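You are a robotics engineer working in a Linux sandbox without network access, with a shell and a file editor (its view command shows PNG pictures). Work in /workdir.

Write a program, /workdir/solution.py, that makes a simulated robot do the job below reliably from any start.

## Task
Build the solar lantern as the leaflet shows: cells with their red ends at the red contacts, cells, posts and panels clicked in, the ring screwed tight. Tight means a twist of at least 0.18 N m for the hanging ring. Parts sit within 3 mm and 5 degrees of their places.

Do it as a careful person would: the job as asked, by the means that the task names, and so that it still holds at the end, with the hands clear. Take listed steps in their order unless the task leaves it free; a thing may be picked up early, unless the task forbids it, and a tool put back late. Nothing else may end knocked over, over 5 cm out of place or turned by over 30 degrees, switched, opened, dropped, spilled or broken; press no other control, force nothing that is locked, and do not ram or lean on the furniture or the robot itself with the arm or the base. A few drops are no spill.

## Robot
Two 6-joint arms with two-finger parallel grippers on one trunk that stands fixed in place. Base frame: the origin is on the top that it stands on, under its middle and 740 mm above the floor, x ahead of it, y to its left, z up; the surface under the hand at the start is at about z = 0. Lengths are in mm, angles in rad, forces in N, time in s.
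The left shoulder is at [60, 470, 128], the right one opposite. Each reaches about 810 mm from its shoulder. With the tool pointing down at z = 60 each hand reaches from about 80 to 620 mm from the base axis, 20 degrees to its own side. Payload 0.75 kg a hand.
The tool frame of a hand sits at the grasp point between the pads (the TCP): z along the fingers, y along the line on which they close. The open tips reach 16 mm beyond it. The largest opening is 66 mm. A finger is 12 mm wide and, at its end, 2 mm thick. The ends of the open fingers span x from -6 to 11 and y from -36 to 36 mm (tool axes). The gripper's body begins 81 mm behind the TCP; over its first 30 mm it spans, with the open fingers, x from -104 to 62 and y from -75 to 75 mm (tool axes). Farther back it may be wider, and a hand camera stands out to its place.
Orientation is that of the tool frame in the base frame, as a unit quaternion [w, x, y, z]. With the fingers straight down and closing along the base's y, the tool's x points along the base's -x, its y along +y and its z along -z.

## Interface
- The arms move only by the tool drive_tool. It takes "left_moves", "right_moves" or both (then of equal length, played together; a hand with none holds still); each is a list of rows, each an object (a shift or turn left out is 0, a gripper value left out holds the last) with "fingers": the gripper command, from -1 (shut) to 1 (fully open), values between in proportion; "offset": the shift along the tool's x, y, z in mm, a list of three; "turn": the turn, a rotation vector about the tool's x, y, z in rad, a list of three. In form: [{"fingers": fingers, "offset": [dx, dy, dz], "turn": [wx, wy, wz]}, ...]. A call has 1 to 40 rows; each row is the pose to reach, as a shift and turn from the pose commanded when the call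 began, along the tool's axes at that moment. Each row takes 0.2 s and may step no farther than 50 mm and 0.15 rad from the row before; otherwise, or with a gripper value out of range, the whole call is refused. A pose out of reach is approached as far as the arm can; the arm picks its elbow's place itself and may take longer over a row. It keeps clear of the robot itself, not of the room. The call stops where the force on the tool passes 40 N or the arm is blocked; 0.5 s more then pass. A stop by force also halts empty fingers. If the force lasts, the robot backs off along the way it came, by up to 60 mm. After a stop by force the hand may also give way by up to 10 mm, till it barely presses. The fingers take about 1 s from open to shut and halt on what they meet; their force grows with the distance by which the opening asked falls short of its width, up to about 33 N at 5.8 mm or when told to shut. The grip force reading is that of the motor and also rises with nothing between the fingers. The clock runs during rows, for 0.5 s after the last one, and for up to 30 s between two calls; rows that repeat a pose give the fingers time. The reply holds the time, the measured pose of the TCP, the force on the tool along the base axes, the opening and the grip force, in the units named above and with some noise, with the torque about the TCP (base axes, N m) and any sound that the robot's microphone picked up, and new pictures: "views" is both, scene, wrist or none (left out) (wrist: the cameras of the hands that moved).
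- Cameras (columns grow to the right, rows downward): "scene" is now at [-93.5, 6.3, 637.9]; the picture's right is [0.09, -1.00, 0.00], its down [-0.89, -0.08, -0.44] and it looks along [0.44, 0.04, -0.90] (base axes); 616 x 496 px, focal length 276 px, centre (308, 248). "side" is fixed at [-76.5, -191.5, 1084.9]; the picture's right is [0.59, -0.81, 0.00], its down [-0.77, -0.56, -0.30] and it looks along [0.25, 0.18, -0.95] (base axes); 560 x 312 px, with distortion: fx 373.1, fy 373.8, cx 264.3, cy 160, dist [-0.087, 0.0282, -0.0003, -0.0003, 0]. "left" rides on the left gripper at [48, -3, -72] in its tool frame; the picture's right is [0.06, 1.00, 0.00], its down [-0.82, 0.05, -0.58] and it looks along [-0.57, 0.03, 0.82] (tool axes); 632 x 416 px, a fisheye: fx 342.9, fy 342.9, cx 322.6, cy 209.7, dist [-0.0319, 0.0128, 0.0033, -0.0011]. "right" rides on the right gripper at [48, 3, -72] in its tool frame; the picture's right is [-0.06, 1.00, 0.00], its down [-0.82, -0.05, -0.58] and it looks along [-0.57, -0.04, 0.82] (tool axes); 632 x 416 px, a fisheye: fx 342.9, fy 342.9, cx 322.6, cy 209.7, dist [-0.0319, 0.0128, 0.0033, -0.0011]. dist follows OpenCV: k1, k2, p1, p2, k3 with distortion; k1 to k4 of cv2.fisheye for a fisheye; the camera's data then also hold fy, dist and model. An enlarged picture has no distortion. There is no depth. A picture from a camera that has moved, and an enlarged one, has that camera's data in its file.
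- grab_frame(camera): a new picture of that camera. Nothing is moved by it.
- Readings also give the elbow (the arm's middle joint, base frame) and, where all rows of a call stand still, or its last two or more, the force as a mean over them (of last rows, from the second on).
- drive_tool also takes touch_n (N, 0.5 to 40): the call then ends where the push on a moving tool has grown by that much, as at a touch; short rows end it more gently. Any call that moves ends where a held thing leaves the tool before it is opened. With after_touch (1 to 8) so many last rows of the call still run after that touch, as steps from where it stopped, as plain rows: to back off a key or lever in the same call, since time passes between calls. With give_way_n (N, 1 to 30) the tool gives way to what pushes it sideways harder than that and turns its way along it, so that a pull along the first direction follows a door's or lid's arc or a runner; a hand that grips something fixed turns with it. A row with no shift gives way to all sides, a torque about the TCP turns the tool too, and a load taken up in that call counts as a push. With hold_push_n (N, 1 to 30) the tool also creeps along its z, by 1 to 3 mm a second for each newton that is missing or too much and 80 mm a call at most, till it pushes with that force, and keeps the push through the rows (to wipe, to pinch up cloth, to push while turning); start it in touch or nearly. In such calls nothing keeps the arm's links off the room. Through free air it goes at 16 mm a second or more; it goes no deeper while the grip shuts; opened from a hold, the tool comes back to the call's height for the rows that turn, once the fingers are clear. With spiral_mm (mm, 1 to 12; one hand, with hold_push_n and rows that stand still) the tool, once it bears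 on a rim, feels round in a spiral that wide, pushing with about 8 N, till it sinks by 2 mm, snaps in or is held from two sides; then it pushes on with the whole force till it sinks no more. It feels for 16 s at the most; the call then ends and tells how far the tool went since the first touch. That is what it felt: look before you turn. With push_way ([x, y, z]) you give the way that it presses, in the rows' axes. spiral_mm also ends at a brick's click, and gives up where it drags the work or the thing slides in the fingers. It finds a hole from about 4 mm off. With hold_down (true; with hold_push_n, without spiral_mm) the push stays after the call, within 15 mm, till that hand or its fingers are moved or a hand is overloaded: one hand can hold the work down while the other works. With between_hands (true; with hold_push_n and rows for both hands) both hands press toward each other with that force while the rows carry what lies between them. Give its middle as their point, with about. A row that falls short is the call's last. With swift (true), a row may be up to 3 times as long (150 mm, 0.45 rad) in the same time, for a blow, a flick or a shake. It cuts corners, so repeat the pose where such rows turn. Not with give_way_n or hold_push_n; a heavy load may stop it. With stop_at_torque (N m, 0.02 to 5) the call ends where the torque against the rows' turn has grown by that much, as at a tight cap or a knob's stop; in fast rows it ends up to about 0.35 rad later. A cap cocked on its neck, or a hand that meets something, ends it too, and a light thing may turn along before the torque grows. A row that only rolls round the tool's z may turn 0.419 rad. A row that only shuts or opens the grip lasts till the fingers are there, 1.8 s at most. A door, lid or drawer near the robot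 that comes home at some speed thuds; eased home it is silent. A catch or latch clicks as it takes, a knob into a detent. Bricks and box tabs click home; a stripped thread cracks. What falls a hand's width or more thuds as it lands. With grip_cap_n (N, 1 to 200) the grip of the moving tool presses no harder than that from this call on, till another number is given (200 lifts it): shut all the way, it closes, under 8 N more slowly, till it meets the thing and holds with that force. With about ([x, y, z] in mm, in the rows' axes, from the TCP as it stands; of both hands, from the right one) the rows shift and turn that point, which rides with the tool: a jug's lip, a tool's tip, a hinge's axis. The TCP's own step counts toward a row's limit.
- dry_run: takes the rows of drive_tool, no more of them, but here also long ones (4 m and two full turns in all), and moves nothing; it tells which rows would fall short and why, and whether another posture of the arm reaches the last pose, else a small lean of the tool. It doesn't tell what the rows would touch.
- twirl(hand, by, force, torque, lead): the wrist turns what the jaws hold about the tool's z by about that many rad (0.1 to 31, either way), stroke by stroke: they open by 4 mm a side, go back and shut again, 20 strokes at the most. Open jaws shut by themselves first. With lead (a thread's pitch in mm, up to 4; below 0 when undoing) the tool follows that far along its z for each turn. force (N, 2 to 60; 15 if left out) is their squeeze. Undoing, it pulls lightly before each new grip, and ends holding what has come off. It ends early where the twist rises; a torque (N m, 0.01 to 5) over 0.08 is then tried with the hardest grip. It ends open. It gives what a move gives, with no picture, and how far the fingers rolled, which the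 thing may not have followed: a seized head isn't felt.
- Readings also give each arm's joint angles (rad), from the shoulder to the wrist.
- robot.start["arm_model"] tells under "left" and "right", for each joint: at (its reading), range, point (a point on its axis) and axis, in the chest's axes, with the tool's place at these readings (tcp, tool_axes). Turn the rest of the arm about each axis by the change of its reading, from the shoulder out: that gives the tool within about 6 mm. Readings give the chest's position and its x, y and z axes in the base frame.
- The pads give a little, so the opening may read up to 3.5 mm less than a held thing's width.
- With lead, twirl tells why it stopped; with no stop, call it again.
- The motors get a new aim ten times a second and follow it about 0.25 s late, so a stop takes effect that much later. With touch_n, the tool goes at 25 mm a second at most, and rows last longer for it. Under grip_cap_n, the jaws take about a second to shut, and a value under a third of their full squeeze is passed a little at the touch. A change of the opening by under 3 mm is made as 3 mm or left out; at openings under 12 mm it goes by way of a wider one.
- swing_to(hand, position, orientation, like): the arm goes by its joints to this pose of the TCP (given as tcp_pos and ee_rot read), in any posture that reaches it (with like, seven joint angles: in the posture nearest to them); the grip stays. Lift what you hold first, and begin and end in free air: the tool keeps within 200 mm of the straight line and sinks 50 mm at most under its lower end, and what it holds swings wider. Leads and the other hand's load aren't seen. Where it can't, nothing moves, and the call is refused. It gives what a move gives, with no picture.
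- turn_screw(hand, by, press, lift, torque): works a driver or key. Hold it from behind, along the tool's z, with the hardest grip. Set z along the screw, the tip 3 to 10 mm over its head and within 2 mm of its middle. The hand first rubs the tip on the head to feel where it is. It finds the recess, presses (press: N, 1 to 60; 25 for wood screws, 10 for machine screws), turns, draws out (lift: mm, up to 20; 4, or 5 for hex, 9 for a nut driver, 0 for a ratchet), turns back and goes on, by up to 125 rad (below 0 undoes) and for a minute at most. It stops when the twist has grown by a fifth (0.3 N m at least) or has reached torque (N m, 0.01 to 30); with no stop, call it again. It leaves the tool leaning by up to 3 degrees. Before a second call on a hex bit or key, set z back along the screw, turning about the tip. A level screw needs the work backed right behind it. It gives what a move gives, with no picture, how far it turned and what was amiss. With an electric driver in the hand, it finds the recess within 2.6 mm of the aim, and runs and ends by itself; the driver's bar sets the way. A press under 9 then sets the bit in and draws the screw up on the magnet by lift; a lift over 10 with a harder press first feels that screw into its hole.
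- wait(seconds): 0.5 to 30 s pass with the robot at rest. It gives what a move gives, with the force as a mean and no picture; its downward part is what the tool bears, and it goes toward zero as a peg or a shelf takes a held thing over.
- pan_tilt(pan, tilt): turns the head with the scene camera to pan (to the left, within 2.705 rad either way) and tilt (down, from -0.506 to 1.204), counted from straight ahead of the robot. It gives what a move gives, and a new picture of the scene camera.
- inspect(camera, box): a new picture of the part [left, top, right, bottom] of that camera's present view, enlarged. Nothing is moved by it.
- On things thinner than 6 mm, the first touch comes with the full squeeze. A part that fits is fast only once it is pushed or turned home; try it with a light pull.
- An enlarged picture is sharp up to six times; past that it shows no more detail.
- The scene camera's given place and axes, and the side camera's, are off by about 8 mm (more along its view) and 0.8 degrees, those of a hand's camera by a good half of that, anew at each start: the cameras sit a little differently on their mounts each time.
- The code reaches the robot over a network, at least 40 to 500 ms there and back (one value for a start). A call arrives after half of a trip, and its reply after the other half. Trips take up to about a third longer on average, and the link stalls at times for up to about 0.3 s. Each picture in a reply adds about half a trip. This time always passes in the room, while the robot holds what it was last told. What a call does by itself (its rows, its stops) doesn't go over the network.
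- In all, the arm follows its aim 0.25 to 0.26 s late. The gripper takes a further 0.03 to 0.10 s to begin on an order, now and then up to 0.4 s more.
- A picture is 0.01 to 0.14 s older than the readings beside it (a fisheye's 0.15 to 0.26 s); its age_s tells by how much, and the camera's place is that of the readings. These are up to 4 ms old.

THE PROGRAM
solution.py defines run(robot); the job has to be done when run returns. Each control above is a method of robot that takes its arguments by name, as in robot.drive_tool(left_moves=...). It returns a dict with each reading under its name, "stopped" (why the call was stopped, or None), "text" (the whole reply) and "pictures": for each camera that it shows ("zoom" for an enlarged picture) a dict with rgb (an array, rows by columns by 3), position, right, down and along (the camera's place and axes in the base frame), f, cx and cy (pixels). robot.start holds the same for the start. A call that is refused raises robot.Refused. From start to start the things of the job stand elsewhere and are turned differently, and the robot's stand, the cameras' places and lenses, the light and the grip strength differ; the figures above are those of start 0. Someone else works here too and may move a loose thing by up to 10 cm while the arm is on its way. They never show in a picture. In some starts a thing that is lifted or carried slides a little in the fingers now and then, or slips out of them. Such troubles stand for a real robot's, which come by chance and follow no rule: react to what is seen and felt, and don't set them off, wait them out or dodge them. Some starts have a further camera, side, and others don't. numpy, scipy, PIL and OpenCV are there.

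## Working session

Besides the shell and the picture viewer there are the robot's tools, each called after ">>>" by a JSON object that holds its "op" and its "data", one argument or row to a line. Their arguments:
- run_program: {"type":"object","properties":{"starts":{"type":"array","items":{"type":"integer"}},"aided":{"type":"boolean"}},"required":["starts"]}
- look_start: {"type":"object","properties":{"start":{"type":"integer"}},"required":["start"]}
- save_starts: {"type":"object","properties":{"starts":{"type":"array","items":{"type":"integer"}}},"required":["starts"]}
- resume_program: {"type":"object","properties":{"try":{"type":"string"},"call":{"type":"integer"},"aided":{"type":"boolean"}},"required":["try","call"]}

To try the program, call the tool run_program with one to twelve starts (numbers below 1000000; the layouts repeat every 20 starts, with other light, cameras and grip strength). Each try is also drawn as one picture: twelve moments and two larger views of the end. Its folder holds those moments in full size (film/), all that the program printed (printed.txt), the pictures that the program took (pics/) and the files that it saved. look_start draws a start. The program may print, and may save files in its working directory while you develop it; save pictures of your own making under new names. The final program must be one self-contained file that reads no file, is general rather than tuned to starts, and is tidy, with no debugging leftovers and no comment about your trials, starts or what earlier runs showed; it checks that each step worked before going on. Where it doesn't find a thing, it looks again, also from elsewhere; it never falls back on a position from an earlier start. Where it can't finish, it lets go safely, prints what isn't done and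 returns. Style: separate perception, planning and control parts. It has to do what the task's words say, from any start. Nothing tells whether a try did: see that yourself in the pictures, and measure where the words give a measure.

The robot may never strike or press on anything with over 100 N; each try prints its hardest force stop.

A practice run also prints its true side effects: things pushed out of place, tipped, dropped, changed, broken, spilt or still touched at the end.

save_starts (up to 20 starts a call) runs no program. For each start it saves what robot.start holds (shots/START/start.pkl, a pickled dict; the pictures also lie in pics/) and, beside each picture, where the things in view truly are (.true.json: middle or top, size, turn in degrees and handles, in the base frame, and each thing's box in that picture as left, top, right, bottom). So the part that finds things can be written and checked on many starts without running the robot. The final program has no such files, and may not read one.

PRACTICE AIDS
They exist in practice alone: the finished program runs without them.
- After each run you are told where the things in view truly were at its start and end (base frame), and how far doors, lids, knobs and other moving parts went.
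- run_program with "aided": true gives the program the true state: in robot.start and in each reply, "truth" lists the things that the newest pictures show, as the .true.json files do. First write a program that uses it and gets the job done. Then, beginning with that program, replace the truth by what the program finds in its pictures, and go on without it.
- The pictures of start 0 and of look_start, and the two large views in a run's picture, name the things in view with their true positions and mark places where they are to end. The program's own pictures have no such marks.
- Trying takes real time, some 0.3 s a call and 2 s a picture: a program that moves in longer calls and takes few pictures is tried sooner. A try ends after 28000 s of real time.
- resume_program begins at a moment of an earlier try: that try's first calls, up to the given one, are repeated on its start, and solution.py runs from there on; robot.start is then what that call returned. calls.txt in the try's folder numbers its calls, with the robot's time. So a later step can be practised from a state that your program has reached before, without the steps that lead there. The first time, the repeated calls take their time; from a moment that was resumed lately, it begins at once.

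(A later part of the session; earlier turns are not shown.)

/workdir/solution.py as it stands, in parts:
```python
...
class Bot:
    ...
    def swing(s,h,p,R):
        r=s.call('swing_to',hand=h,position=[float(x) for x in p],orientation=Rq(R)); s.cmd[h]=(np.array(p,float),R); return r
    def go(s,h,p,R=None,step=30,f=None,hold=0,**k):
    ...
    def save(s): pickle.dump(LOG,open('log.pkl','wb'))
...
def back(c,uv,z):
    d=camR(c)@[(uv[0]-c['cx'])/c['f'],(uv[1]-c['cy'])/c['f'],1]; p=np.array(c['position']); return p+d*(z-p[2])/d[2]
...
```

View /workdir/v/a.png

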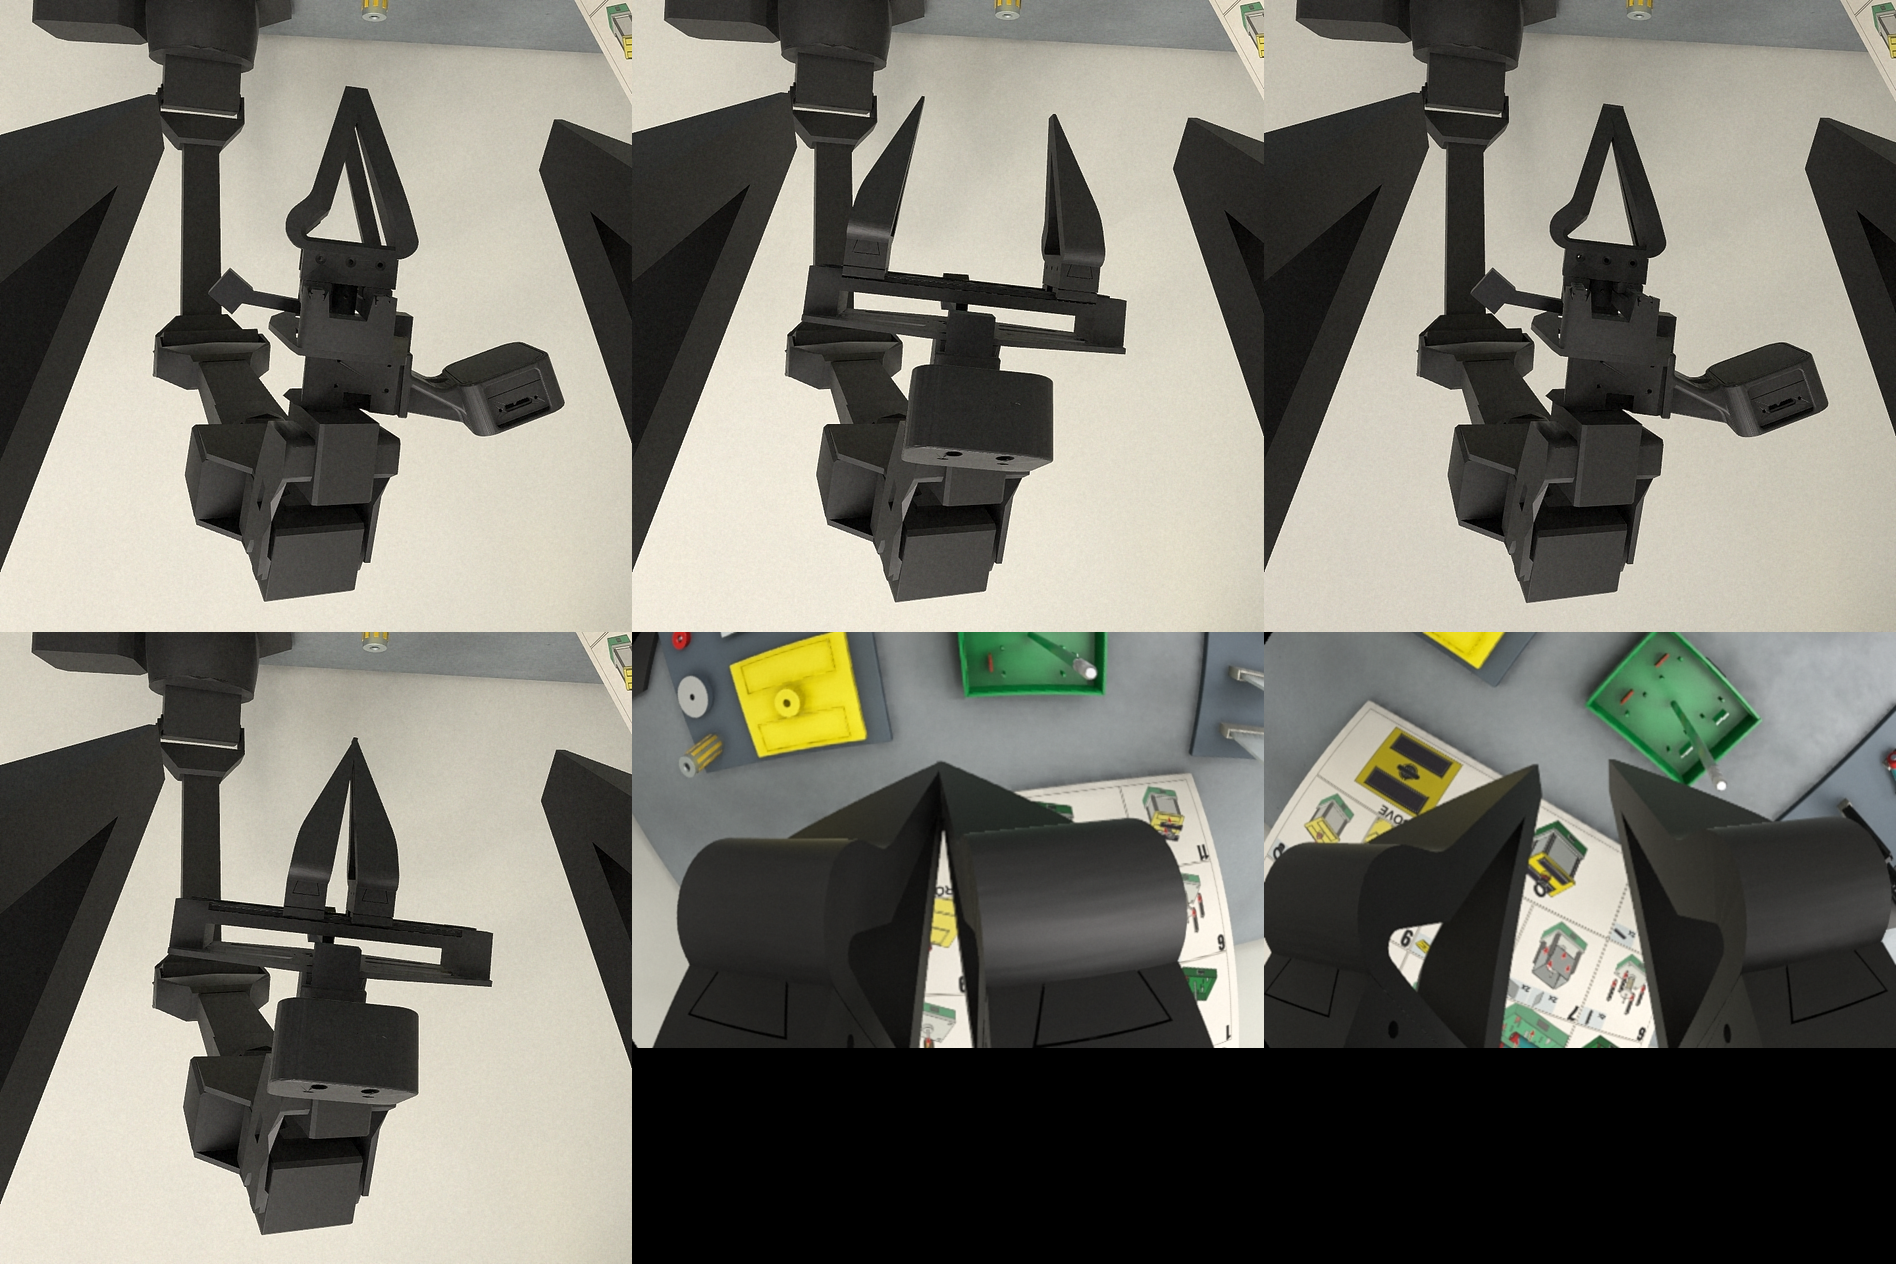

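```bash
mkdir -p /workdir/src; cd /workdir
cat > src/a_geom.py <<'E'
import cv2
import numpy as np
from scipy.spatial.transform import Rotation

# ---------------------------------------------------------------- geometry


def rot(vector):
    return cv2.Rodrigues(np.array(vector, float))[0]


def rot_x(degrees):
    return rot([np.radians(degrees), 0, 0])


def rot_y(degrees):
    return rot([0, np.radians(degrees), 0])


def rot_z(degrees):
    return rot([0, 0, np.radians(degrees)])


def rotvec(matrix):
    return Rotation.from_matrix(matrix).as_rotvec()


def unit(v):
    v = np.asarray(v, float)
    return v / (np.linalg.norm(v, axis=-1, keepdims=True) + 1e-12)


def wrap(degrees, period=360.0):
    return (degrees + period / 2) % period - period / 2


class Pose:
    """A rigid placement: a @ b chains two of them, a(points) maps points."""

    def __init__(self, p=(0, 0, 0), R=None):
        self.p = np.array(p, float)
        self.R = np.eye(3) if R is None else np.array(R, float)

    def __matmul__(self, other):
        return Pose(self.R @ other.p + self.p, self.R @ other.R)

    def __call__(self, points):
        return np.asarray(points, float) @ self.R.T + self.p

    def inv(self):
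        return Pose(-self.R.T @ self.p, self.R.T)

    def shifted(self, shift):
        return Pose(self.p + shift, self.R)

    def raised(self, height):
        return self.shifted([0, 0, height])

    def nudged(self, twist):
        return self @ Pose(twist[:3], rot(twist[3:]))

    def twist_to(self, other):
        step = self.inv() @ other
        return np.r_[step.p, rotvec(step.R)]

    def toward(self, other, share):
        return self.nudged(self.twist_to(other) * share)

    @property
    def yaw(self):
        return np.degrees(np.arctan2(self.R[1, 0], self.R[0, 0]))

    @property
    def lean(self):
        return np.degrees(np.arccos(np.clip(self.R[2, 2], -1, 1)))


def flat(x, y, z=0.0, yaw=0.0):
    return Pose([x, y, z], rot_z(yaw))


def gap(a, b):
    """Distance in mm and angle in degrees between two poses."""
    twist = a.twist_to(b)
    return np.linalg.norm(twist[:3]), np.degrees(np.linalg.norm(twist[3:]))


class Solid:
    """A convex solid lofted between two outlines with equally many corners."""

    def __init__(self, lower, upper, paint, smooth=False, rims=(True, True), seen=True):
        n = len(lower)
        self.vertices = np.vstack([lower, upper]).astype(float)
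        self.paint = paint
        lower, upper = self.vertices[:n], self.vertices[n:]
        nxt = np.roll(np.arange(n), -1)
        caps = [np.cross(ring - ring[0], ring[nxt] - ring[0]).sum(0) for ring in (lower, upper)]
        normals = unit(np.vstack([np.cross(upper[nxt] - lower, upper - lower[nxt])] + caps))
        anchors = np.vstack([lower, lower[:1], upper[:1]])
        outward = ((anchors - self.vertices.mean(0)) * normals).sum(1) > 0
        self.normals = np.where(outward[:, None], normals, -normals)
        self.offsets = (self.vertices @ self.normals.T).max(0)
        edges = []
        for i in range(n if seen else 0):
            edges.append((i, i + n, i, (i - 1) % n, smooth))
            if rims[0]:
                edges.append((i, nxt[i], i, n, False))
            if rims[1]:
                edges.append((i + n, nxt[i] + n, i, n + 1, False))
        self.edges = np.array(edges, int).reshape(-1, 5)


def oblong(xs, ys, z):
    (x0, x1), (y0, y1) = sorted(xs), sorted(ys)
    return np.array([[x0, y0, z], [x1, y0, z], [x1, y1, z], [x0, y1, z]], float)


def circle(radius, z, corners=32):
    a = np.arange(corners) * 2 * np.pi / corners
    return np.c_[radius * np.cos(a), radius * np.sin(a), np.full(corners, float(z))]


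def block(xs, ys, zs, paint, at=Pose(), **options):
    return Solid(at(oblong(xs, ys, zs[0])), at(oblong(xs, ys, zs[1])), paint, **options)


def drum(radius, zs, paint, top_radius=None, at=Pose(), corners=32, **options):
    upper = circle(radius if top_radius is None else top_radius, zs[1], corners)
    return Solid(at(circle(radius, zs[0], corners)), at(upper), paint, smooth=True, **options)


def both(half):
    return -half, half


class Shape:
    """The solids of one rigid thing, packed into arrays."""

    def __init__(self, solids):
        self.solids = solids
        first_vertex = np.cumsum([0] + [len(s.vertices) for s in solids])
        self.first_face = np.cumsum([0] + [len(s.normals) for s in solids])[:-1]
        self.vertices = np.vstack([s.vertices for s in solids])
        self.normals = np.vstack([s.normals for s in solids])
        self.offsets = np.concatenate([s.offsets for s in solids])
        self.edges = np.vstack([s.edges + [v, v, f, f, 0]
                                for s, v, f in zip(solids, first_vertex, self.first_face)])
        self.centre = (self.vertices.min(0) + self.vertices.max(0)) / 2
        self.radius = np.linalg.norm(self.vertices - self.centre, axis=1).max()

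    def cast(self, origin, rays):
        """Distance, surface normal and solid of the first hit of each ray."""
        count = len(rays)
        depth, normal, which = np.full(count, np.inf), np.zeros((count, 3)), np.zeros(count, int)
        to_centre = self.centre - origin
        near = np.flatnonzero(np.linalg.norm(np.cross(rays, to_centre), axis=1) < self.radius)
        if len(near):
            slope = (self.normals @ rays[near].T).astype(np.float32)
            slope[np.abs(slope) < 1e-9] = 1e-9
            reach = (self.offsets - self.normals @ origin).astype(np.float32)[:, None] / slope
            entering = np.where(slope < 0, reach, -np.inf)
            enter = np.maximum.reduceat(entering, self.first_face)
            leave = np.minimum.reduceat(np.where(slope > 0, reach, np.inf), self.first_face)
            enter = np.where((enter < leave) & (enter > 0), enter, np.inf)
            depth[near], which[near] = enter.min(0), enter.argmin(0)
            normal[near] = self.normals[(entering == enter.min(0)).argmax(0)]
        return depth, normal, which

    def clearance(self, points):
        """A lower bound of each point's distance from the shape; negative inside."""
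        beyond = self.normals @ points.T - self.offsets[:, None]
        return np.maximum.reduceat(beyond, self.first_face).min(0)


class Body:
    """A frame in a tree of frames, with or without a shape."""

    def __init__(self, name, shape=None, local=None, parent=None):
        self.name, self.shape, self.parent = name, shape, parent
        self.local = local or Pose()

    @property
    def pose(self):
        return self.local if self.parent is None else self.parent.pose @ self.local

    def place(self, pose):
        self.local = pose if self.parent is None else self.parent.pose.inv() @ pose

    def attach(self, parent):
        pose = self.pose
        self.parent = parent
        self.place(pose)

    def chain(self):
        return [self] + (self.parent.chain() if self.parent else [])
E
cat > src/c_track.py <<'E'


# ---------------------------------------------------------------- perception: fitting shapes to pictures

LOG_COLOUR = np.array([[1 / 3, 1 / 3, 1 / 3], [1, -1, 0], [-0.5, -0.5, 1]]).T * [1, 0.6, 0.7]


def tone(rgb):
    """Log brightness and two log colour ratios."""
    return np.log(np.maximum(rgb, 0) + 25.0) @ LOG_COLOUR


class View:
    """A picture and the frame of the camera that took it."""

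    def __init__(self, picture, camera):
        self.camera = camera
        self.rgb = picture["rgb"]
        self.height, self.width = self.rgb.shape[:2]
        self.f = float(picture["f"])
        self.centre = np.array([picture["cx"], picture["cy"]]) - 0.5
        self.dist = np.array(picture["dist"]) if picture.get("model") == "fisheye" else None
        self.smooth = cv2.GaussianBlur(self.rgb.astype(np.float32), (0, 0), 0.7)

    def project(self, points):
        return self.project_local(self.camera.pose.inv()(np.atleast_2d(points)))

    def project_local(self, points):
        if self.dist is None:
            return points[:, :2] / np.maximum(points[:, 2:], 1.0) * self.f + self.centre
        off_axis = np.hypot(points[:, 0], points[:, 1]) + 1e-9
        angle = np.arctan2(off_axis, points[:, 2])
        bent = angle * np.polyval(np.r_[self.dist[::-1], 1], np.minimum(angle, 1.4) ** 2)
        return points[:, :2] * (bent / off_axis * self.f)[:, None] + self.centre

    def rays(self, pixels):
        xy = (np.atleast_2d(pixels) - self.centre) / self.f
        if self.dist is None:
            return unit(np.c_[xy, np.ones(len(xy))]) @ self.camera.pose.R.T
        bent = np.hypot(xy[:, 0], xy[:, 1]) + 1e-9
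        angle = bent
        for _ in range(6):
            angle = bent / np.polyval(np.r_[self.dist[::-1], 1], angle ** 2)
        return np.c_[xy * (np.sin(angle) / bent)[:, None], np.cos(angle)] @ self.camera.pose.R.T

    def on_level(self, pixels, z):
        """Where the rays through these pixels meet the level z."""
        rays, eye = self.rays(pixels), self.camera.pose.p
        return eye + rays * ((z - eye[2]) / rays[:, 2:])

    def inside(self, pixels, margin=0):
        return ((pixels >= margin) & (pixels < [self.width - 1 - margin, self.height - 1 - margin])).all(-1)

    def colours(self, pixels):
        grid = np.asarray(pixels, np.float32).reshape(len(pixels), -1, 2)
        return cv2.remap(self.smooth, grid, None, cv2.INTER_LINEAR, borderMode=cv2.BORDER_REPLICATE)


def cast(bodies, eye, rays):
    """What each ray meets first: its distance, expected tone, the tone's spread and the body."""
    depth = np.where(rays[:, 2] < -0.05, eye[2] / np.maximum(-rays[:, 2], 0.05), np.inf)
    depth[depth > 600 + eye[2]] = np.inf
    paint = np.where(np.isfinite(depth)[:, None], PAINTS["table"], PAINTS["room"]).astype(float)
    upward, met = np.ones(len(rays)), np.full(len(rays), -1)
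    for index, body in enumerate(bodies):
        pose = body.pose
        reach, normal, solid = body.shape.cast(pose.inv()(eye), rays @ pose.R)
        first = reach < depth
        if first.any():
            depth[first], met[first] = reach[first], index
            upward[first] = normal[first] @ pose.R[2]
            paint[first] = np.array([PAINTS[s.paint] for s in body.shape.solids])[solid[first]]
    shade = 0.66 + 0.34 * np.maximum(upward, -0.3)
    return depth, tone(paint[:, :3] * shade[:, None]), paint[:, 3], met


class Outline:
    """Points on the edges of one body that a view should show, with the contrast expected there."""

    def __init__(self, view, body, others, spacing=5.0):
        self.view, self.body = view, body
        shape, pose, eye = body.shape, body.pose, view.camera.pose.p
        facing = shape.normals @ pose.inv()(eye) > shape.offsets
        one, two = facing[shape.edges[:, 2]], facing[shape.edges[:, 3]]
        edges = shape.edges[np.where(shape.edges[:, 4], one != two, one | two)]
        corners = view.project(pose(shape.vertices))
        lengths = np.minimum(np.linalg.norm(corners[edges[:, 0]] - corners[edges[:, 1]], axis=1), 900)
        ends = np.cumsum(np.r_[0, lengths])
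        marks = np.arange(spacing / 2, ends[-1], spacing)
        index = np.searchsorted(ends, marks, side="right") - 1
        self.ends, self.share = edges[index, :2], ((marks - ends[index]) / lengths[index])[:, None]
        start, finish = shape.vertices[self.ends[:, 0]], shape.vertices[self.ends[:, 1]]
        self.points = start + (finish - start) * self.share
        self.pixels = view.project(pose(self.points))
        along = unit(view.project(pose(self.points + 0.1 * unit(finish - start))) - self.pixels)
        self.normals = along[:, ::-1] * [1, -1]
        self.keep(view.inside(self.pixels, 4) & (view.camera.pose.inv()(pose(self.points))[:, 2] > 10))

        bodies = [body] + [b for b in others if b is not body]
        sight = pose(self.points) - eye
        self.depth = np.linalg.norm(sight, axis=1)
        self.keep(cast(bodies, eye, unit(sight))[0] > self.depth - 0.7)
        sides = [cast(bodies, eye, view.rays(self.pixels + self.normals * step)) for step in (-1.2, 1.2)]
        self.tones = np.stack([side[1] for side in sides], 1)
        self.spread = np.stack([side[2] for side in sides], 1)
        self.contrast = self.tones[:, 1] - self.tones[:, 0]
        clear = np.linalg.norm(self.contrast, axis=1) > 0.09
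        for depth, _, _, met in sides:
            clear &= (met == 0) | (depth > self.depth - 4)
        self.keep(clear)

    def __len__(self):
        return len(self.points)

    def keep(self, mask):
        for name, value in list(vars(self).items()):
            if isinstance(value, np.ndarray):
                setattr(self, name, value[mask])

    def search(self, reach):
        """Find the likeliest edges of the picture across each point, up to reach pixels away."""
        steps = np.arange(-reach - 3, reach + 4)
        line = self.pixels[:, None] + self.normals[:, None] * steps[:, None]
        along = (self.normals[:, ::-1] * [1, -1])[:, None]
        profile = sum(self.view.colours(line + along * shift) for shift in (-1.5, 0, 1.5)) / 3
        steep = np.linalg.norm(profile[:, 2:] - profile[:, :-2], axis=2)
        left, middle, right = steep[:, 1:-3], steep[:, 2:-2], steep[:, 3:-1]
        offsets = steps[3:-3] + 0.5 * (right - left) / np.maximum(2 * middle - left - right, 1e-3)
        tones = tone(profile)
        before, after = tones[:, 1:-5], tones[:, 5:-1]
        change = after - before
        size = np.linalg.norm(change, axis=2)
        wanted = np.linalg.norm(self.contrast, axis=1)[:, None]
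        agree = (change * self.contrast[:, None]).sum(2) / (size * wanted + 1e-9)
        unsure = (self.spread.max(1) > 1.5)[:, None] & (wanted < 0.45)
        agree = np.where(unsure, np.maximum(np.abs(agree), 0.7), agree)
        worth = np.clip((agree - 0.3) / 0.55, 0, 1) * np.clip(size / (0.05 + 0.3 * wanted), 0, 1) ** 2
        for side, seen in enumerate((before, after)):
            miss = (seen - self.tones[:, side, None]) / (self.spread[:, side, None, None] * [0.55, 0.4, 0.4])
            worth = worth / (1 + (miss ** 2).sum(2) ** 2 / 4)
        worth *= (middle > left) & (middle >= right) & (middle > 4) & self.view.inside(line[:, 3:-3], 2)
        best = np.argsort(-worth, axis=1)[:, :4]
        self.worth = np.take_along_axis(worth, best, 1)
        self.offsets = np.take_along_axis(offsets, best, 1)

    def match(self, sigma):
        """How far each point lies from its edge, and how much that counts."""
        moved = ((self.view.project(self.body.pose(self.points)) - self.pixels) * self.normals).sum(1)
        miss = self.offsets - moved[:, None]
        weight = self.worth * np.exp(-0.5 * (miss / sigma) ** 2)
        total = weight.sum(1)
        return (weight * miss).sum(1) / (total + 1e-12), total / (total + 0.15)

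    def jacobian(self, nodes, normals=None):
        """Pixels across the edge for each twist of each free frame."""
        normals = self.normals if normals is None else normals
        world = self.body.pose(self.points)
        here = self.view.project(world)
        slope = np.stack([((self.view.project(world + 0.05 * axis) - here) * normals).sum(1) / 0.05
                          for axis in np.eye(3)], 1)
        carriers, holders = self.body.chain(), self.view.camera.chain()
        J = np.zeros((len(world), 6 * len(nodes)))
        for i, node in enumerate(nodes):
            sign = (node in carriers) - (node in holders)
            if sign:
                pose = node.pose
                J[:, 6 * i:6 * i + 6] = sign * np.c_[slope @ pose.R, np.cross(world - pose.p, slope) @ pose.R]
        return J

    def noise(self):
        """Pixel error of one point, widened since neighbours err together."""
        return 2.5 * np.hypot(0.4, 0.1 * self.view.f / self.depth)

    def support(self):
        """The share of the points that lie on a fitting edge."""
        if not len(self):
            return 0.0
        tolerance = np.hypot(1.0, 0.3 * self.view.f / self.depth)[:, None]
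        return float((self.match(tolerance)[1] > 0.5).mean())


def spread(xy=0.0, z=0.0, lean=0.0, yaw=0.0):
    """Standard deviations (mm, degrees) of a frame along and about its own axes."""
    return np.r_[np.ones(2) * xy, z, np.radians(np.r_[np.ones(2) * lean, yaw])] + 1e-5


class Fit:
    """Moves free frames so that the shapes' edges fall on the pictures' edges."""

    def __init__(self, free, others):
        self.nodes = list(free)
        self.others = others
        self.priors = [node.local for node in self.nodes]
        self.stiffness = 1 / np.concatenate([free[node] for node in self.nodes]) ** 2
        self.outlines = []
        self.covariance = np.diag(1 / self.stiffness)

    def state(self):
        return [node.local for node in self.nodes]

    def restore(self, state):
        for node, local in zip(self.nodes, state):
            node.local = local

    def drift(self):
        return np.concatenate([prior.twist_to(node.local) for prior, node in zip(self.priors, self.nodes)])

    def step(self, rows):
        H, g = np.diag(self.stiffness), -self.stiffness * self.drift()
        for J, miss, weight in rows:
            H += J.T @ (J * weight[:, None])
            g += J.T @ (miss * weight)
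        self.covariance = np.linalg.inv(H)
        for node, twist in zip(self.nodes, (self.covariance @ g).reshape(-1, 6)):
            node.local = node.local.nudged(twist)

    def trace(self, sights, spacing):
        outlines = [Outline(view, body, self.others, spacing) for view, bodies in sights for body in bodies]
        return [outline for outline in outlines if len(outline)]

    def refine(self, sights, reaches=(10, 4), spacing=5.0):
        """sights pairs each view with the bodies to fit in it."""
        for reach in reaches:
            self.outlines = self.trace(sights, spacing)
            for outline in self.outlines:
                outline.search(reach)
            jacobians = [outline.jacobian(self.nodes) for outline in self.outlines]
            for sigma in np.geomspace(max(reach / 2, 1.0), 0.9, 4 + reach // 2):
                rows = []
                for outline, J in zip(self.outlines, jacobians):
                    miss, weight = outline.match(sigma)
                    rows.append((J, miss, weight / (outline.noise() ** 2 + sigma ** 2)))
                self.step(rows)
        return self

    def support(self, body=None, view=None):
        """Share and number of the traced points that the pictures bear out."""
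        chosen = [o for o in self.outlines if body in (None, o.body) and view in (None, o.view)]
        found = sum(o.support() * len(o) for o in chosen)
        return found / max(1, sum(map(len, chosen))), found

    def shifts(self, view, bodies, reach, count):
        """Slide the bodies' outline over the picture: its best shifts and their scores."""
        scale = max(1.0, reach / 26)
        outlines = self.trace([(view, bodies)], 2.5 * scale + 3)
        if sum(map(len, outlines)) < 8:
            return outlines, []
        small = cv2.resize(view.smooth, None, fx=1 / scale, fy=1 / scale, interpolation=cv2.INTER_AREA)
        tones = cv2.GaussianBlur(tone(small).astype(np.float32), (0, 0), 0.8)
        slopes = np.dstack([cv2.Sobel(tones, cv2.CV_32F, *order) / 3 for order in ((1, 0), (0, 1))])
        r = int(np.ceil(reach / scale))
        slopes = np.pad(slopes, ((r, r + 2), (r, r + 2), (0, 0)))
        score = np.zeros((2 * r + 1, 2 * r + 1), np.float32)
        for o in outlines:
            wanted = np.linalg.norm(o.contrast, axis=1)
            filters = (o.normals[:, :, None] * unit(o.contrast)[:, None]).reshape(-1, 6).astype(np.float32)
            for (u, v), mix, size in zip(np.round((o.pixels + 0.5) / scale - 0.5).astype(int), filters, wanted):
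                window = slopes[v:v + 2 * r + 1, u:u + 2 * r + 1]
                score += np.clip(window @ mix / (0.04 + 0.5 * size), -0.2, 1) * min(1.0, 0.3 + size)
        score /= sum(map(len, outlines)) + 10
        rows, columns = np.nonzero(score == cv2.dilate(score, np.ones((5, 5), np.uint8)))
        best = np.argsort(-score[rows, columns])[:count]
        return outlines, [(score[rows[i], columns[i]], (np.array([columns[i], rows[i]]) - r) * scale) for i in best]

    def follow(self, outlines, shift):
        """Move the free frames so that the outlines shift by so many pixels."""
        count = sum(map(len, outlines))
        for _ in range(3):
            rows = []
            for o in outlines:
                miss = o.pixels + shift - o.view.project(o.body.pose(o.points))
                for axis in range(2):
                    J = o.jacobian(self.nodes, np.tile(np.eye(2)[axis], (len(o), 1)))
                    rows.append((J, miss[:, axis], np.full(len(o), 1.0 / count)))
            self.step(rows)

    def acquire(self, view, bodies, reach, variants=(), tries=3):
        """Search widely. Each variant is a frame and a twist to try on it first."""
        start, found = self.state(), []
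        for node, twist in [(self.nodes[0], np.zeros(6))] + list(variants):
            self.restore(start)
            node.local = node.local.nudged(twist)
            outlines, peaks = self.shifts(view, bodies, reach, 2)
            found += [(score, shift, outlines, self.state()) for score, shift in peaks]
        best, priors = (-1, start), self.priors
        for _, shift, outlines, state in sorted(found, key=lambda entry: -entry[0])[:tries]:
            self.restore(state)
            self.priors = state
            self.follow(outlines, shift)
            self.priors = priors
            self.refine([(view, bodies)], (int(6 + reach / 12), 4), 7.0)
            share, count = self.support()
            merit = share * np.sqrt(count) * np.exp(-0.01 * (self.stiffness * self.drift() ** 2).sum())
            if merit > best[0]:
                best = merit, self.state()
        self.restore(best[1])
        return self.refine([(view, bodies)], (4,))
E
cat > src/b_kit.py <<'E'


# ---------------------------------------------------------------- the kit's parts and the gripper

# Red, green, blue of a face turned up, and how freely its look may vary.
PAINTS = {
    "table": (135, 140, 142, 1.0), "room": (140, 140, 135, 2.5), "tray": (85, 97, 108, 1.0),
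    "green": (45, 150, 70, 1.2), "white": (208, 213, 212, 1.0), "hole": (95, 98, 98, 1.4),
    "yellow": (220, 208, 25, 1.2), "ochre": (130, 120, 15, 1.4), "gold": (205, 170, 40, 1.2),
    "red": (205, 50, 48, 1.2), "teal": (55, 165, 170, 1.2), "black": (42, 42, 41, 1.0),
    "frost": (235, 243, 243, 1.2), "cream": (205, 200, 185, 1.2), "grey": (150, 158, 156, 1.2),
    "mirror": (175, 175, 172, 1.3), "steel": (150, 155, 152, 2.0), "thread": (205, 203, 203, 1.6),
    "solar": (62, 55, 72, 1.6), "groove": (22, 22, 22, 1.0),
}
D = dict(bh=26, bw=3, bf=3, cx=33.5, cy=21, cw=8, ct=1.6, ch=20, px=23.5, py=10.5, pw=1, pl=1.2, ph=15, rr=3, rt=147,
         dt=22, db=14, dhr=13, dht=36, dx=45, dy=35, dw=4.8, dr=3.6,
         rb=12, rtop=18, rhr=13, rht=31, fx=46, fy0=14, fy1=44, fw=1.5, fh=2, rr2=3.6,
         colr=11.5, colh=5, coner=23, coneb=8, sealr=10.7, sealh=5)


def base_shape():
    d = D
    solids = [block(both(56), both(46), (0, d['bf']), "green")]
    for s in (-1, 1):
        solids += [block((s * 56, s * (56 - d['bw'])), both(46), (0, d['bh']), "green"),
                   block(both(56), (s * 46, s * (46 - d['bw'])), (0, d['bh']), "green")]
        for t in (-1, 1):
            xs, ys = (s * d['cx'], s * (d['cx'] + d['ct'])), t * d['cy'] + np.array(both(d['cw']))
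            solids.append(block(xs, ys, (d['bf'], d['ch']), "red" if s > 0 else "steel"))
            for u in (-1, 1):
                solids.append(block(s * d['px'] + np.array(both(d['pl'])), t * d['cy'] + u * d['py'] + np.array(both(d['pw'])),
                                    (d['bf'], d['ph']), "green"))
    solids += [drum(d['rr'], (3, d['rt']), "steel", corners=16, rims=(False, False)),
               drum(3, (d['rt'], 159.8), "thread", corners=16, rims=(False, False)),
               drum(3, (159.8, 161), "thread", 2, corners=16, rims=(False, True))]
    return Shape(solids)


def deck_shape():
    d = D
    solids = [block(both(56), both(46), (d['db'], d['dt']), "white"), drum(d['dhr'], (d['dt'], d['dht']), "white"),
              drum(d['dr'], (d['dht'], d['dht'] + .05), "hole", rims=(False, True), corners=16)]
    for s in (-1, 1):
        for t in (-1, 1):
            solids.append(block(s * d['dx'] + np.array(both(d['dw'])), t * d['dy'] + np.array(both(d['dw'])),
                                (d['dt'], d['dt'] + .05), "hole", rims=(False, True)))
    return Shape(solids)


def roof_shape():
    d = D
    solids = [block(both(60), both(50), (d['rb'], d['rtop']), "yellow"), drum(d['rhr'], (d['rtop'], d['rht']), "yellow"),
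              drum(d['rr2'], (d['rht'], d['rht'] + .05), "ochre", rims=(False, True), corners=16)]
    zs = d['rtop'], d['rtop'] + d['fh']
    for s in (-1, 1):
        solids += [block(both(d['fx']), (s * d['fy0'], s * (d['fy0'] - d['fw'])), zs, "yellow"),
                   block(both(d['fx']), (s * d['fy1'], s * (d['fy1'] + d['fw'])), zs, "yellow")]
        for t in (-1, 1):
            solids.append(block((t * d['fx'], t * (d['fx'] + d['fw'])), (s * d['fy0'], s * d['fy1']), zs, "yellow"))
    return Shape(solids)


def finger_shape(side):
    def section(s):
        return oblong((-3.5 - 0.36 * s, 7.5 + 0.36 * s), (side * 0.03 * s, side * (2 + 0.42 * s)), 16 - s)
    return Shape([Solid(section(0), section(58), "black"),
                  block((-27, 31), (side * 2, side * 27), (-42, -58), "black", seen=False)])
E
cat > dev.py <<'E'
import glob,pickle,json,time,sys,os
_src=''.join(open(f).read() for f in sorted(glob.glob('/workdir/src/[a-y]_*.py')))
open('/tmp/_all.py','w').write(_src)
exec(compile(_src,'/tmp/_all.py','exec'))
from PIL import Image
np.set_printoptions(precision=2,suppress=True,linewidth=200)
def campose(c):
    u,_,v=np.linalg.svd(np.array([c['right'],c['down'],c['along']]).T); return Pose(c['position'],u@v)
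def draw(view,bodies,others,k=1,crop=None,label=None):
    im=cv2.resize(view.rgb,None,fx=k,fy=k,interpolation=cv2.INTER_CUBIC)
    for b in bodies:
        o=Outline(view,b,others,4)
        if not len(o): continue
        o.search(3); w=o.match(1.2)[1]
        for p,x in zip((o.pixels+.5)*k-.5,w): cv2.circle(im,(int(p[0]*16),int(p[1]*16)),12,(0,0,255) if x>.5 else (255,0,255),-1,cv2.LINE_AA,4)
    if crop: im=np.ascontiguousarray(im[int(crop[1]*k):int(crop[3]*k),int(crop[0]*k):int(crop[2]*k)])
    if label: cv2.putText(im,label,(4,16),0,.55,(255,128,0),2)
    return im
def sheet(ims,out='/workdir/v/a.png',cols=3,scale=1):
    if scale!=1: ims=[cv2.resize(i,None,fx=scale,fy=scale,interpolation=cv2.INTER_AREA) for i in ims]
    h=max(i.shape[0] for i in ims);w=max(i.shape[1] for i in ims)
    W=np.zeros((h*((len(ims)+cols-1)//cols),w*min(cols,len(ims)),3),np.uint8)
    for k,i in enumerate(ims): W[h*(k//cols):h*(k//cols)+i.shape[0],w*(k%cols):w*(k%cols)+i.shape[1]]=i
    Image.fromarray(W).save(out)
def dimfit(items,keys,rounds=4,sig=3.0,reach=(6,4,3,3)):
    """items: list of (view, [(body,maker)], others, free dict)"""
    for rd in range(rounds):
        nodes=[];sg=[]
        for v,bs,ot,fr in items:
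            for n,s in fr.items():
                if n not in nodes: nodes.append(n); sg.append(s)
        N=6*len(nodes); outs=[]
        makers={b:m for v,bs,ot,fr in items for b,m in bs}
        dV={}
        for b,m in makers.items():
            b.shape=m(); dV[b]=[]
            for k in keys:
                D[k]+=.01; dV[b].append((m().vertices-b.shape.vertices)/.01); D[k]-=.01
            dV[b]=np.array(dV[b])
        for v,bs,ot,fr in items:
            for b,m in bs:
                o=Outline(v,b,ot,3)
                if len(o)==0: continue
                o.search(reach[min(rd,len(reach)-1)]); J=o.jacobian(nodes); Jb=o.jacobian([b])[:,:3] if b not in v.camera.chain() else 0
                dP=dV[b][:,o.ends[:,0]]*(1-o.share)+dV[b][:,o.ends[:,1]]*o.share
                outs.append((o,np.c_[J,np.einsum('knj,nj->nk',dP,Jb)],dP))
        st=np.r_[1/np.concatenate(sg)**2,np.ones(len(keys))/sig**2]; acc=np.zeros(len(st))
        for s in np.geomspace(reach[min(rd,len(reach)-1)]/2,.8,8):
            H=np.diag(st); g=-st*acc
            for o,J,dP in outs:
                m,w=o.match(s); w=w/(o.noise()**2+s*s); H+=J.T@(J*w[:,None]); g+=J.T@(m*w)
            d=np.linalg.solve(H,g); acc+=d
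            for n,t in zip(nodes,d[:N].reshape(-1,6)): n.local=n.local.nudged(t)
            for k,x in zip(keys,d[N:]): D[k]+=x
            for o,J,dP in outs: o.points=o.points+np.einsum('k,knj->nj',d[N:],dP)
        for b,m in makers.items(): b.shape=m()
    sd=np.sqrt(np.diag(np.linalg.inv(H)))[N:]
    print(', '.join(f"{k}={D[k]:.2f}({s:.2f})" for k,s in zip(keys,sd)))
E
cat > /tmp/a.py <<'E'
exec(open('/workdir/dev.py').read())
I=dict(pickle.load(open('/workdir/ds/idx.pkl','rb')))
base=Body('base',base_shape(),flat(201,-4,0,-90))
items=[];ims=[]
for n in ['scene_base','baseA','baseB','baseC','baseD','baseE','baseF']:
    cam=Body('cam',None,campose(I[n])); v=View(I[n],cam); t=time.time()
    f=Fit({cam:spread(10,10,4,4)},[base]).acquire(v,[base],90,[(cam,np.r_[0,0,0,0,0,a]) for a in (-.06,.06)])
    print(n,f.support(),time.time()-t)
    items.append((v,[(base,base_shape)],[base],{cam:spread(10,10,4,4)}))
dimfit(items,'bh bw bf cx cy cw ct ch px py pw pl ph rr rt'.split(),6,reach=(12,8,6,4,3,3))
for (v,*_),n in zip(items,['scene_base','baseA','baseB','baseC','baseD','baseE','baseF']):
    c=campose(I[n]); print(n,v.camera.pose.p-c.p,np.degrees(rotvec(v.camera.pose.R@c.R.T)))
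sheet([draw(v,[base],[base]) for v,*_ in items[:6]])
E
python3 /tmp/a.py
```

```text
scene_base (0.799059929494712, 680.0) 0.13260841369628906
baseA (0.5904159132007233, 653.0) 0.15671038627624512
baseB (0.7361647361647362, 572.0) 0.1158304214477539
baseC (0.5604996096799375, 718.0) 0.17664098739624023
baseD (0.4780844155844156, 589.0) 0.17630457878112793
baseE (0.696248856358646, 761.0) 0.154402494430542
baseF (0.6399594320486816, 631.0) 0.1691582202911377
bh=27.03(0.08), bw=1.97(0.02), bf=4.71(0.12), cx=33.61(0.03), cy=21.05(0.03), cw=7.06(0.04), ct=1.25(0.04), ch=19.48(0.10), px=24.00(0.03), py=11.02(0.03), pw=1.46(0.03), pl=0.90(0.04), ph=17.07(0.15), rr=3.04(0.02), rt=147.00(3.00)
scene_base [ -0.77   0.47 -10.14] [ 0.37 -0.63 -0.33]
baseA [-3.74  7.27  2.17] [-2.14 -3.88 -1.18]
baseB [-4.49  4.08 -0.98] [-2.66 -2.71 -0.6 ]
baseC [ 9.07 18.06 12.42] [-5.24 -0.32 -1.22]
baseD [7.54 5.87 0.08] [-3.05 -0.23 -1.07]
baseE [-7.83  0.09 -0.35] [-0.76 -0.03 -1.17]
baseF [-8.83 -1.96  1.12] [-0.7   0.55 -1.19]
```

View /workdir/v/a.png

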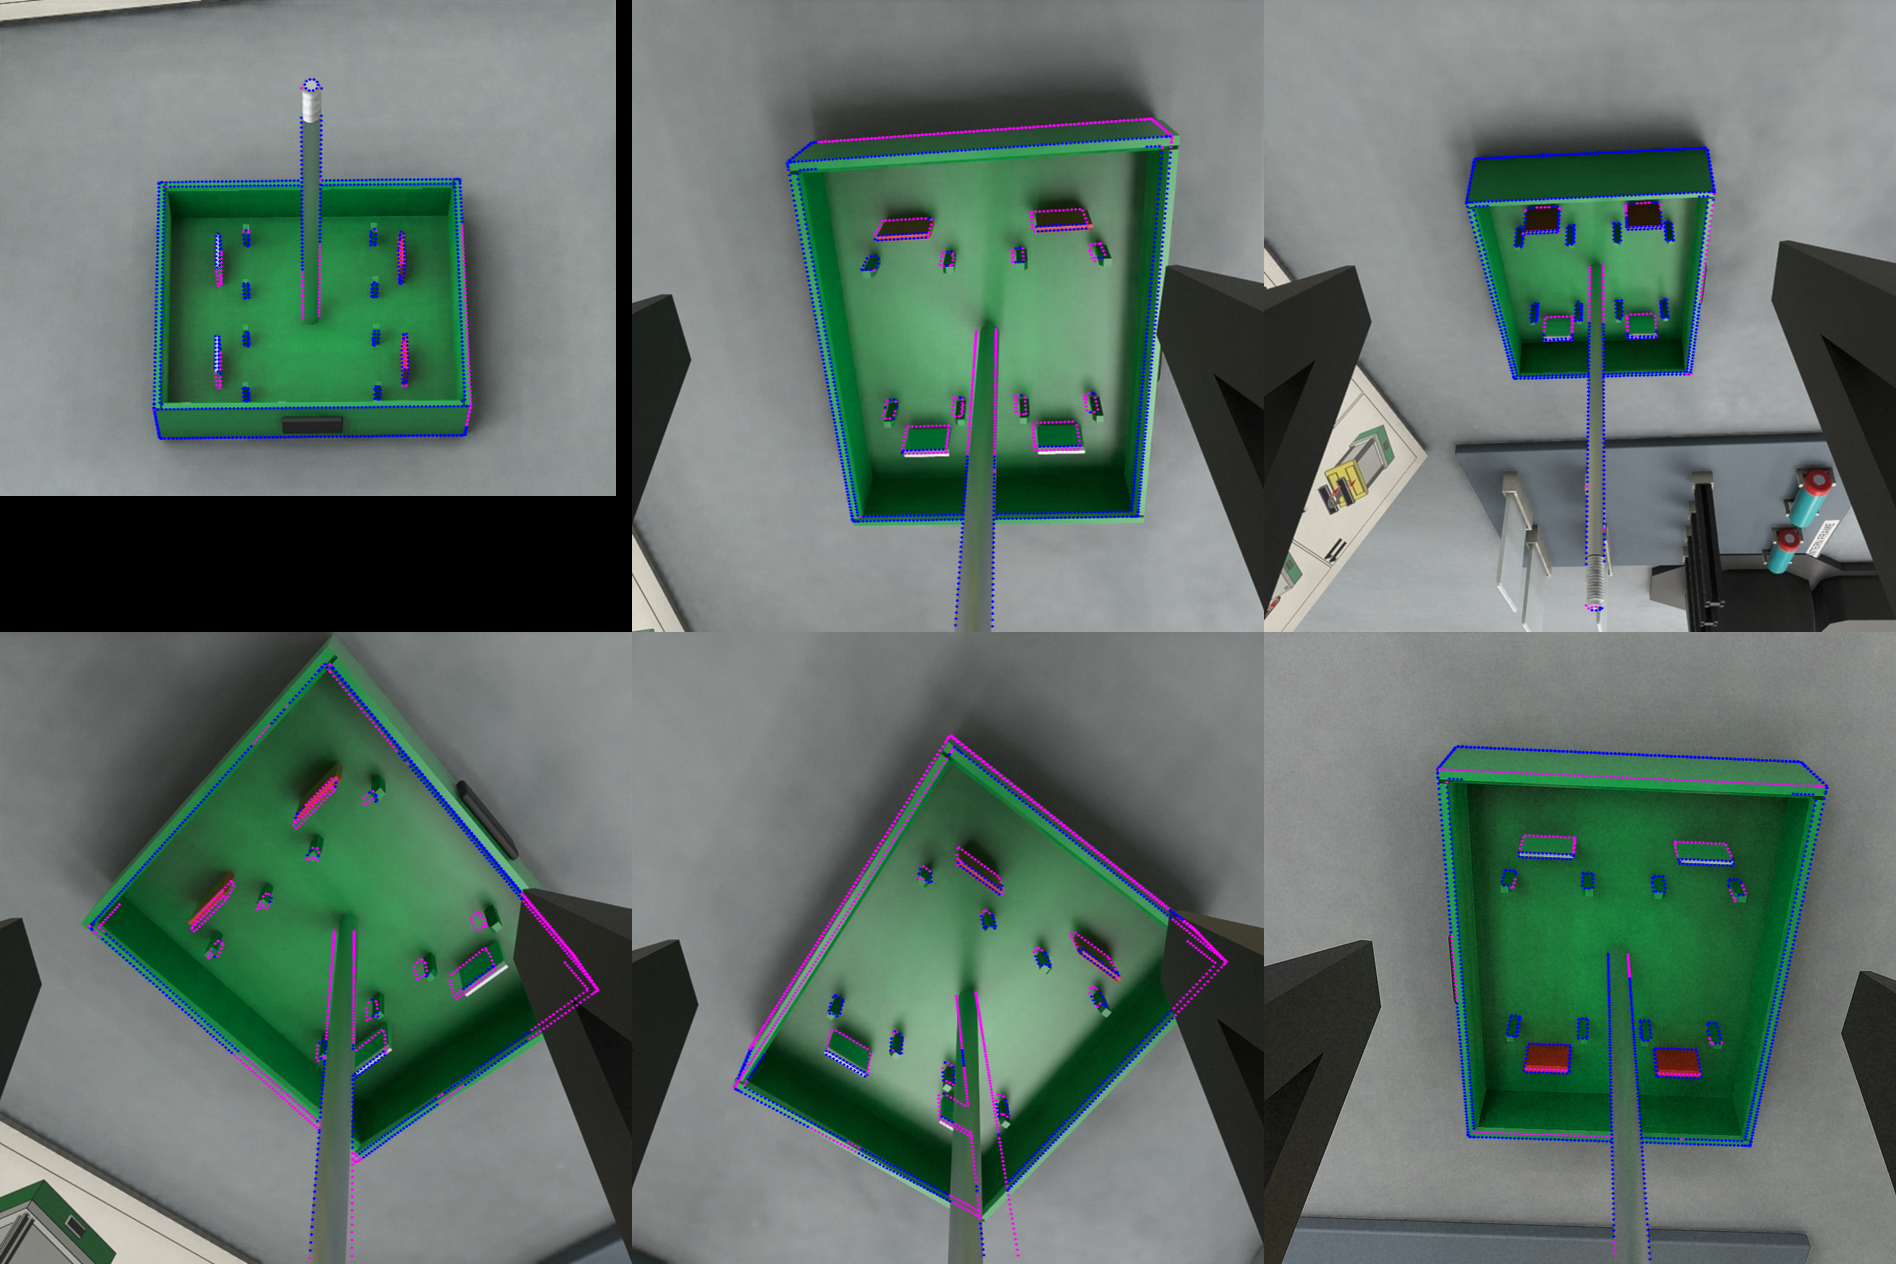

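```bash
cd /workdir; python3 - <<'E'
import re
s=open('src/c_track.py').read()
s=s.replace('''        self.smooth = cv2.GaussianBlur(self.rgb.astype(np.float32), (0, 0), 0.7)

''','''        self.smooth = cv2.GaussianBlur(self.rgb.astype(np.float32), (0, 0), 0.7)
        self.source, self.halved = self, None

    def coarser(self, level):
        """The same view at 1 / 2 ** level of its size."""
        if level == 0:
            return self
        if self.halved is None:
            half = self.halved = copy.copy(self)
            half.smooth = cv2.pyrDown(self.smooth)
            half.height, half.width = half.smooth.shape[:2]
            half.f, half.centre = self.f / 2, self.centre / 2
        return self.halved.coarser(level - 1)

''')
old=s[s.index('    def refine(self'):s.index('    def support(self, body=None')]
new='''    def refine(self, sights, play=1.0, finest=True):
        """sights pairs each view with the bodies to fit in it; play is how far off they may be, in mm."""
        passes = [play / 2 ** i for i in range(8) if i == 0 or play / 2 ** i > 0.45]
        for error in passes[:None if finest else 3]:
            self.outlines, reaches = [], []
            for view, bodies in sights:
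                for body in bodies:
                    pixels = error * view.f / np.linalg.norm(body.pose(body.shape.centre) - view.camera.pose.p)
                    level = int(np.clip(np.ceil(np.log2(pixels / 6)), 0, 3))
                    for outline in self.trace([(view.coarser(level), [body])], 3.0 if level else 4.5):
                        reaches.append(int(np.clip(1.5 * pixels / 2 ** level + 1, 3, 14)))
                        outline.search(reaches[-1])
                        self.outlines.append(outline)
            jacobians = [outline.jacobian(self.nodes) for outline in self.outlines]
            for share in np.linspace(1, 0, 7):
                rows = []
                for outline, J, reach in zip(self.outlines, jacobians, reaches):
                    sigma = 0.9 * (reach / 1.8) ** share
                    miss, weight = outline.match(sigma)
                    rows.append((J, miss, weight * outline.trust() / (outline.noise() ** 2 + sigma ** 2)))
                self.step(rows)
        return self

'''
s=s.replace(old,new)
s=s.replace("view in (None, o.view)]","view in (None, o.view.source)]")
s=s.replace('''    def support(self):
        """The share''','''    def trust(self):
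        """Bold edges count more than faint creases."""
        return np.clip(np.linalg.norm(self.contrast, axis=1) / 0.5, 0.3, 1.3)

    def support(self):
        """The share''')
s=s.replace("return float((self.match(tolerance)[1] > 0.5).mean())","return float(np.average(self.match(tolerance)[1] > 0.5, weights=self.trust()))")
s=s.replace("def acquire(self, view, bodies, reach, variants=(), tries=3):","def acquire(self, view, bodies, reach, variants=(), tries=3, play=5.0):")
s=s.replace("self.refine([(view, bodies)], (int(6 + reach / 12), 4), 7.0)","self.refine([(view, bodies)], play, finest=False)")
s=s.replace("return self.refine([(view, bodies)], (4,))","return self.refine([(view, bodies)])")
open('src/c_track.py','w').write(s)
s=open('src/a_geom.py').read()
open('src/a_geom.py','w').write('import copy\n\n'+s)
E
cat > /tmp/a.py <<'E'
exec(open('/workdir/dev.py').read())
I=dict(pickle.load(open('/workdir/ds/idx.pkl','rb')))
D.update(bh=27,bw=2,cw=7,ct=1.3,ch=20,px=24,py=11,pw=1.5,pl=1,ph=19,bf=4)
base=Body('base',base_shape(),flat(201,-4,0,-90))
items=[];ims=[]
for n in ['scene_base','baseA','baseB','baseC','baseD','baseE','baseF']:
    cam=Body('cam',None,campose(I[n])); v=View(I[n],cam); t=time.time()
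    f=Fit({cam:spread(10,10,4,4)},[base]).acquire(v,[base],90,[(cam,np.r_[0,0,0,0,0,a]) for a in (-.06,.06)],play=8)
    print(n,f.support(),time.time()-t)
    items.append((v,[(base,base_shape)],[base],{cam:spread(10,10,4,4)}))
dimfit(items,'bh bw bf cx cy cw ct ch px py pw pl ph rr rt'.split(),6,reach=(6,4,3,3))
for (v,*_),n in zip(items,['scene_base','baseA','baseB','baseC','baseD','baseE','baseF']):
    c=campose(I[n]); print(n,v.camera.pose.p-c.p,np.degrees(rotvec(v.camera.pose.R@c.R.T)))
v=[i[0] for i in items]
sheet([draw(v[3],[base],[base],3,(200,380,400,560)),draw(v[4],[base],[base],3,(70,330,270,510)),draw(v[1],[base],[base],3,(150,130,350,310)),draw(v[3],[],[base],3,(200,380,400,560)),draw(v[4],[],[base],3,(70,330,270,510)),draw(v[1],[],[base],3,(150,130,350,310))],scale=.8)
E
python3 /tmp/a.py
```

```text
scene_base (0.8313397243699272, 773.9772833884023) 0.1981511116027832
baseA (0.2694121137601592, 339.99808756532093) 0.1988832950592041
baseB (0.8024214777708957, 705.3284789606173) 0.1795194149017334
baseC (0.436216500018538, 631.641492026843) 0.2193005084991455
baseD (0.19094274631209093, 292.7152300964354) 0.21538066864013672
baseE (0.8416259249225215, 1030.991758030089) 0.18614792823791504
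baseF (0.7274526475797259, 971.1492845189341) 0.2047262191772461
bh=27.15(0.08), bw=1.99(0.02), bf=4.79(0.12), cx=33.63(0.03), cy=21.03(0.02), cw=7.07(0.04), ct=1.29(0.04), ch=19.28(0.09), px=24.04(0.03), py=10.99(0.03), pw=1.47(0.03), pl=0.96(0.03), ph=16.82(0.14), rr=3.03(0.01), rt=147.00(3.00)
scene_base [-0.9   0.5  -9.99] [ 0.37 -0.64 -0.33]
baseA [-1.54 -3.57 -5.47] [ 3.14 -3.79  0.01]
baseB [-4.46  4.22 -0.84] [-2.7  -2.71 -0.59]
baseC [-1.83  9.8  -4.94] [-1.95 -4.99 -1.32]
baseD [ -6.81   5.06 -12.59] [-0.84 -1.9  -2.3 ]
baseE [-7.87  0.5  -0.51] [-0.88 -0.04 -1.17]
baseF [-8.89 -1.92  1.24] [-0.7   0.54 -1.19]
```

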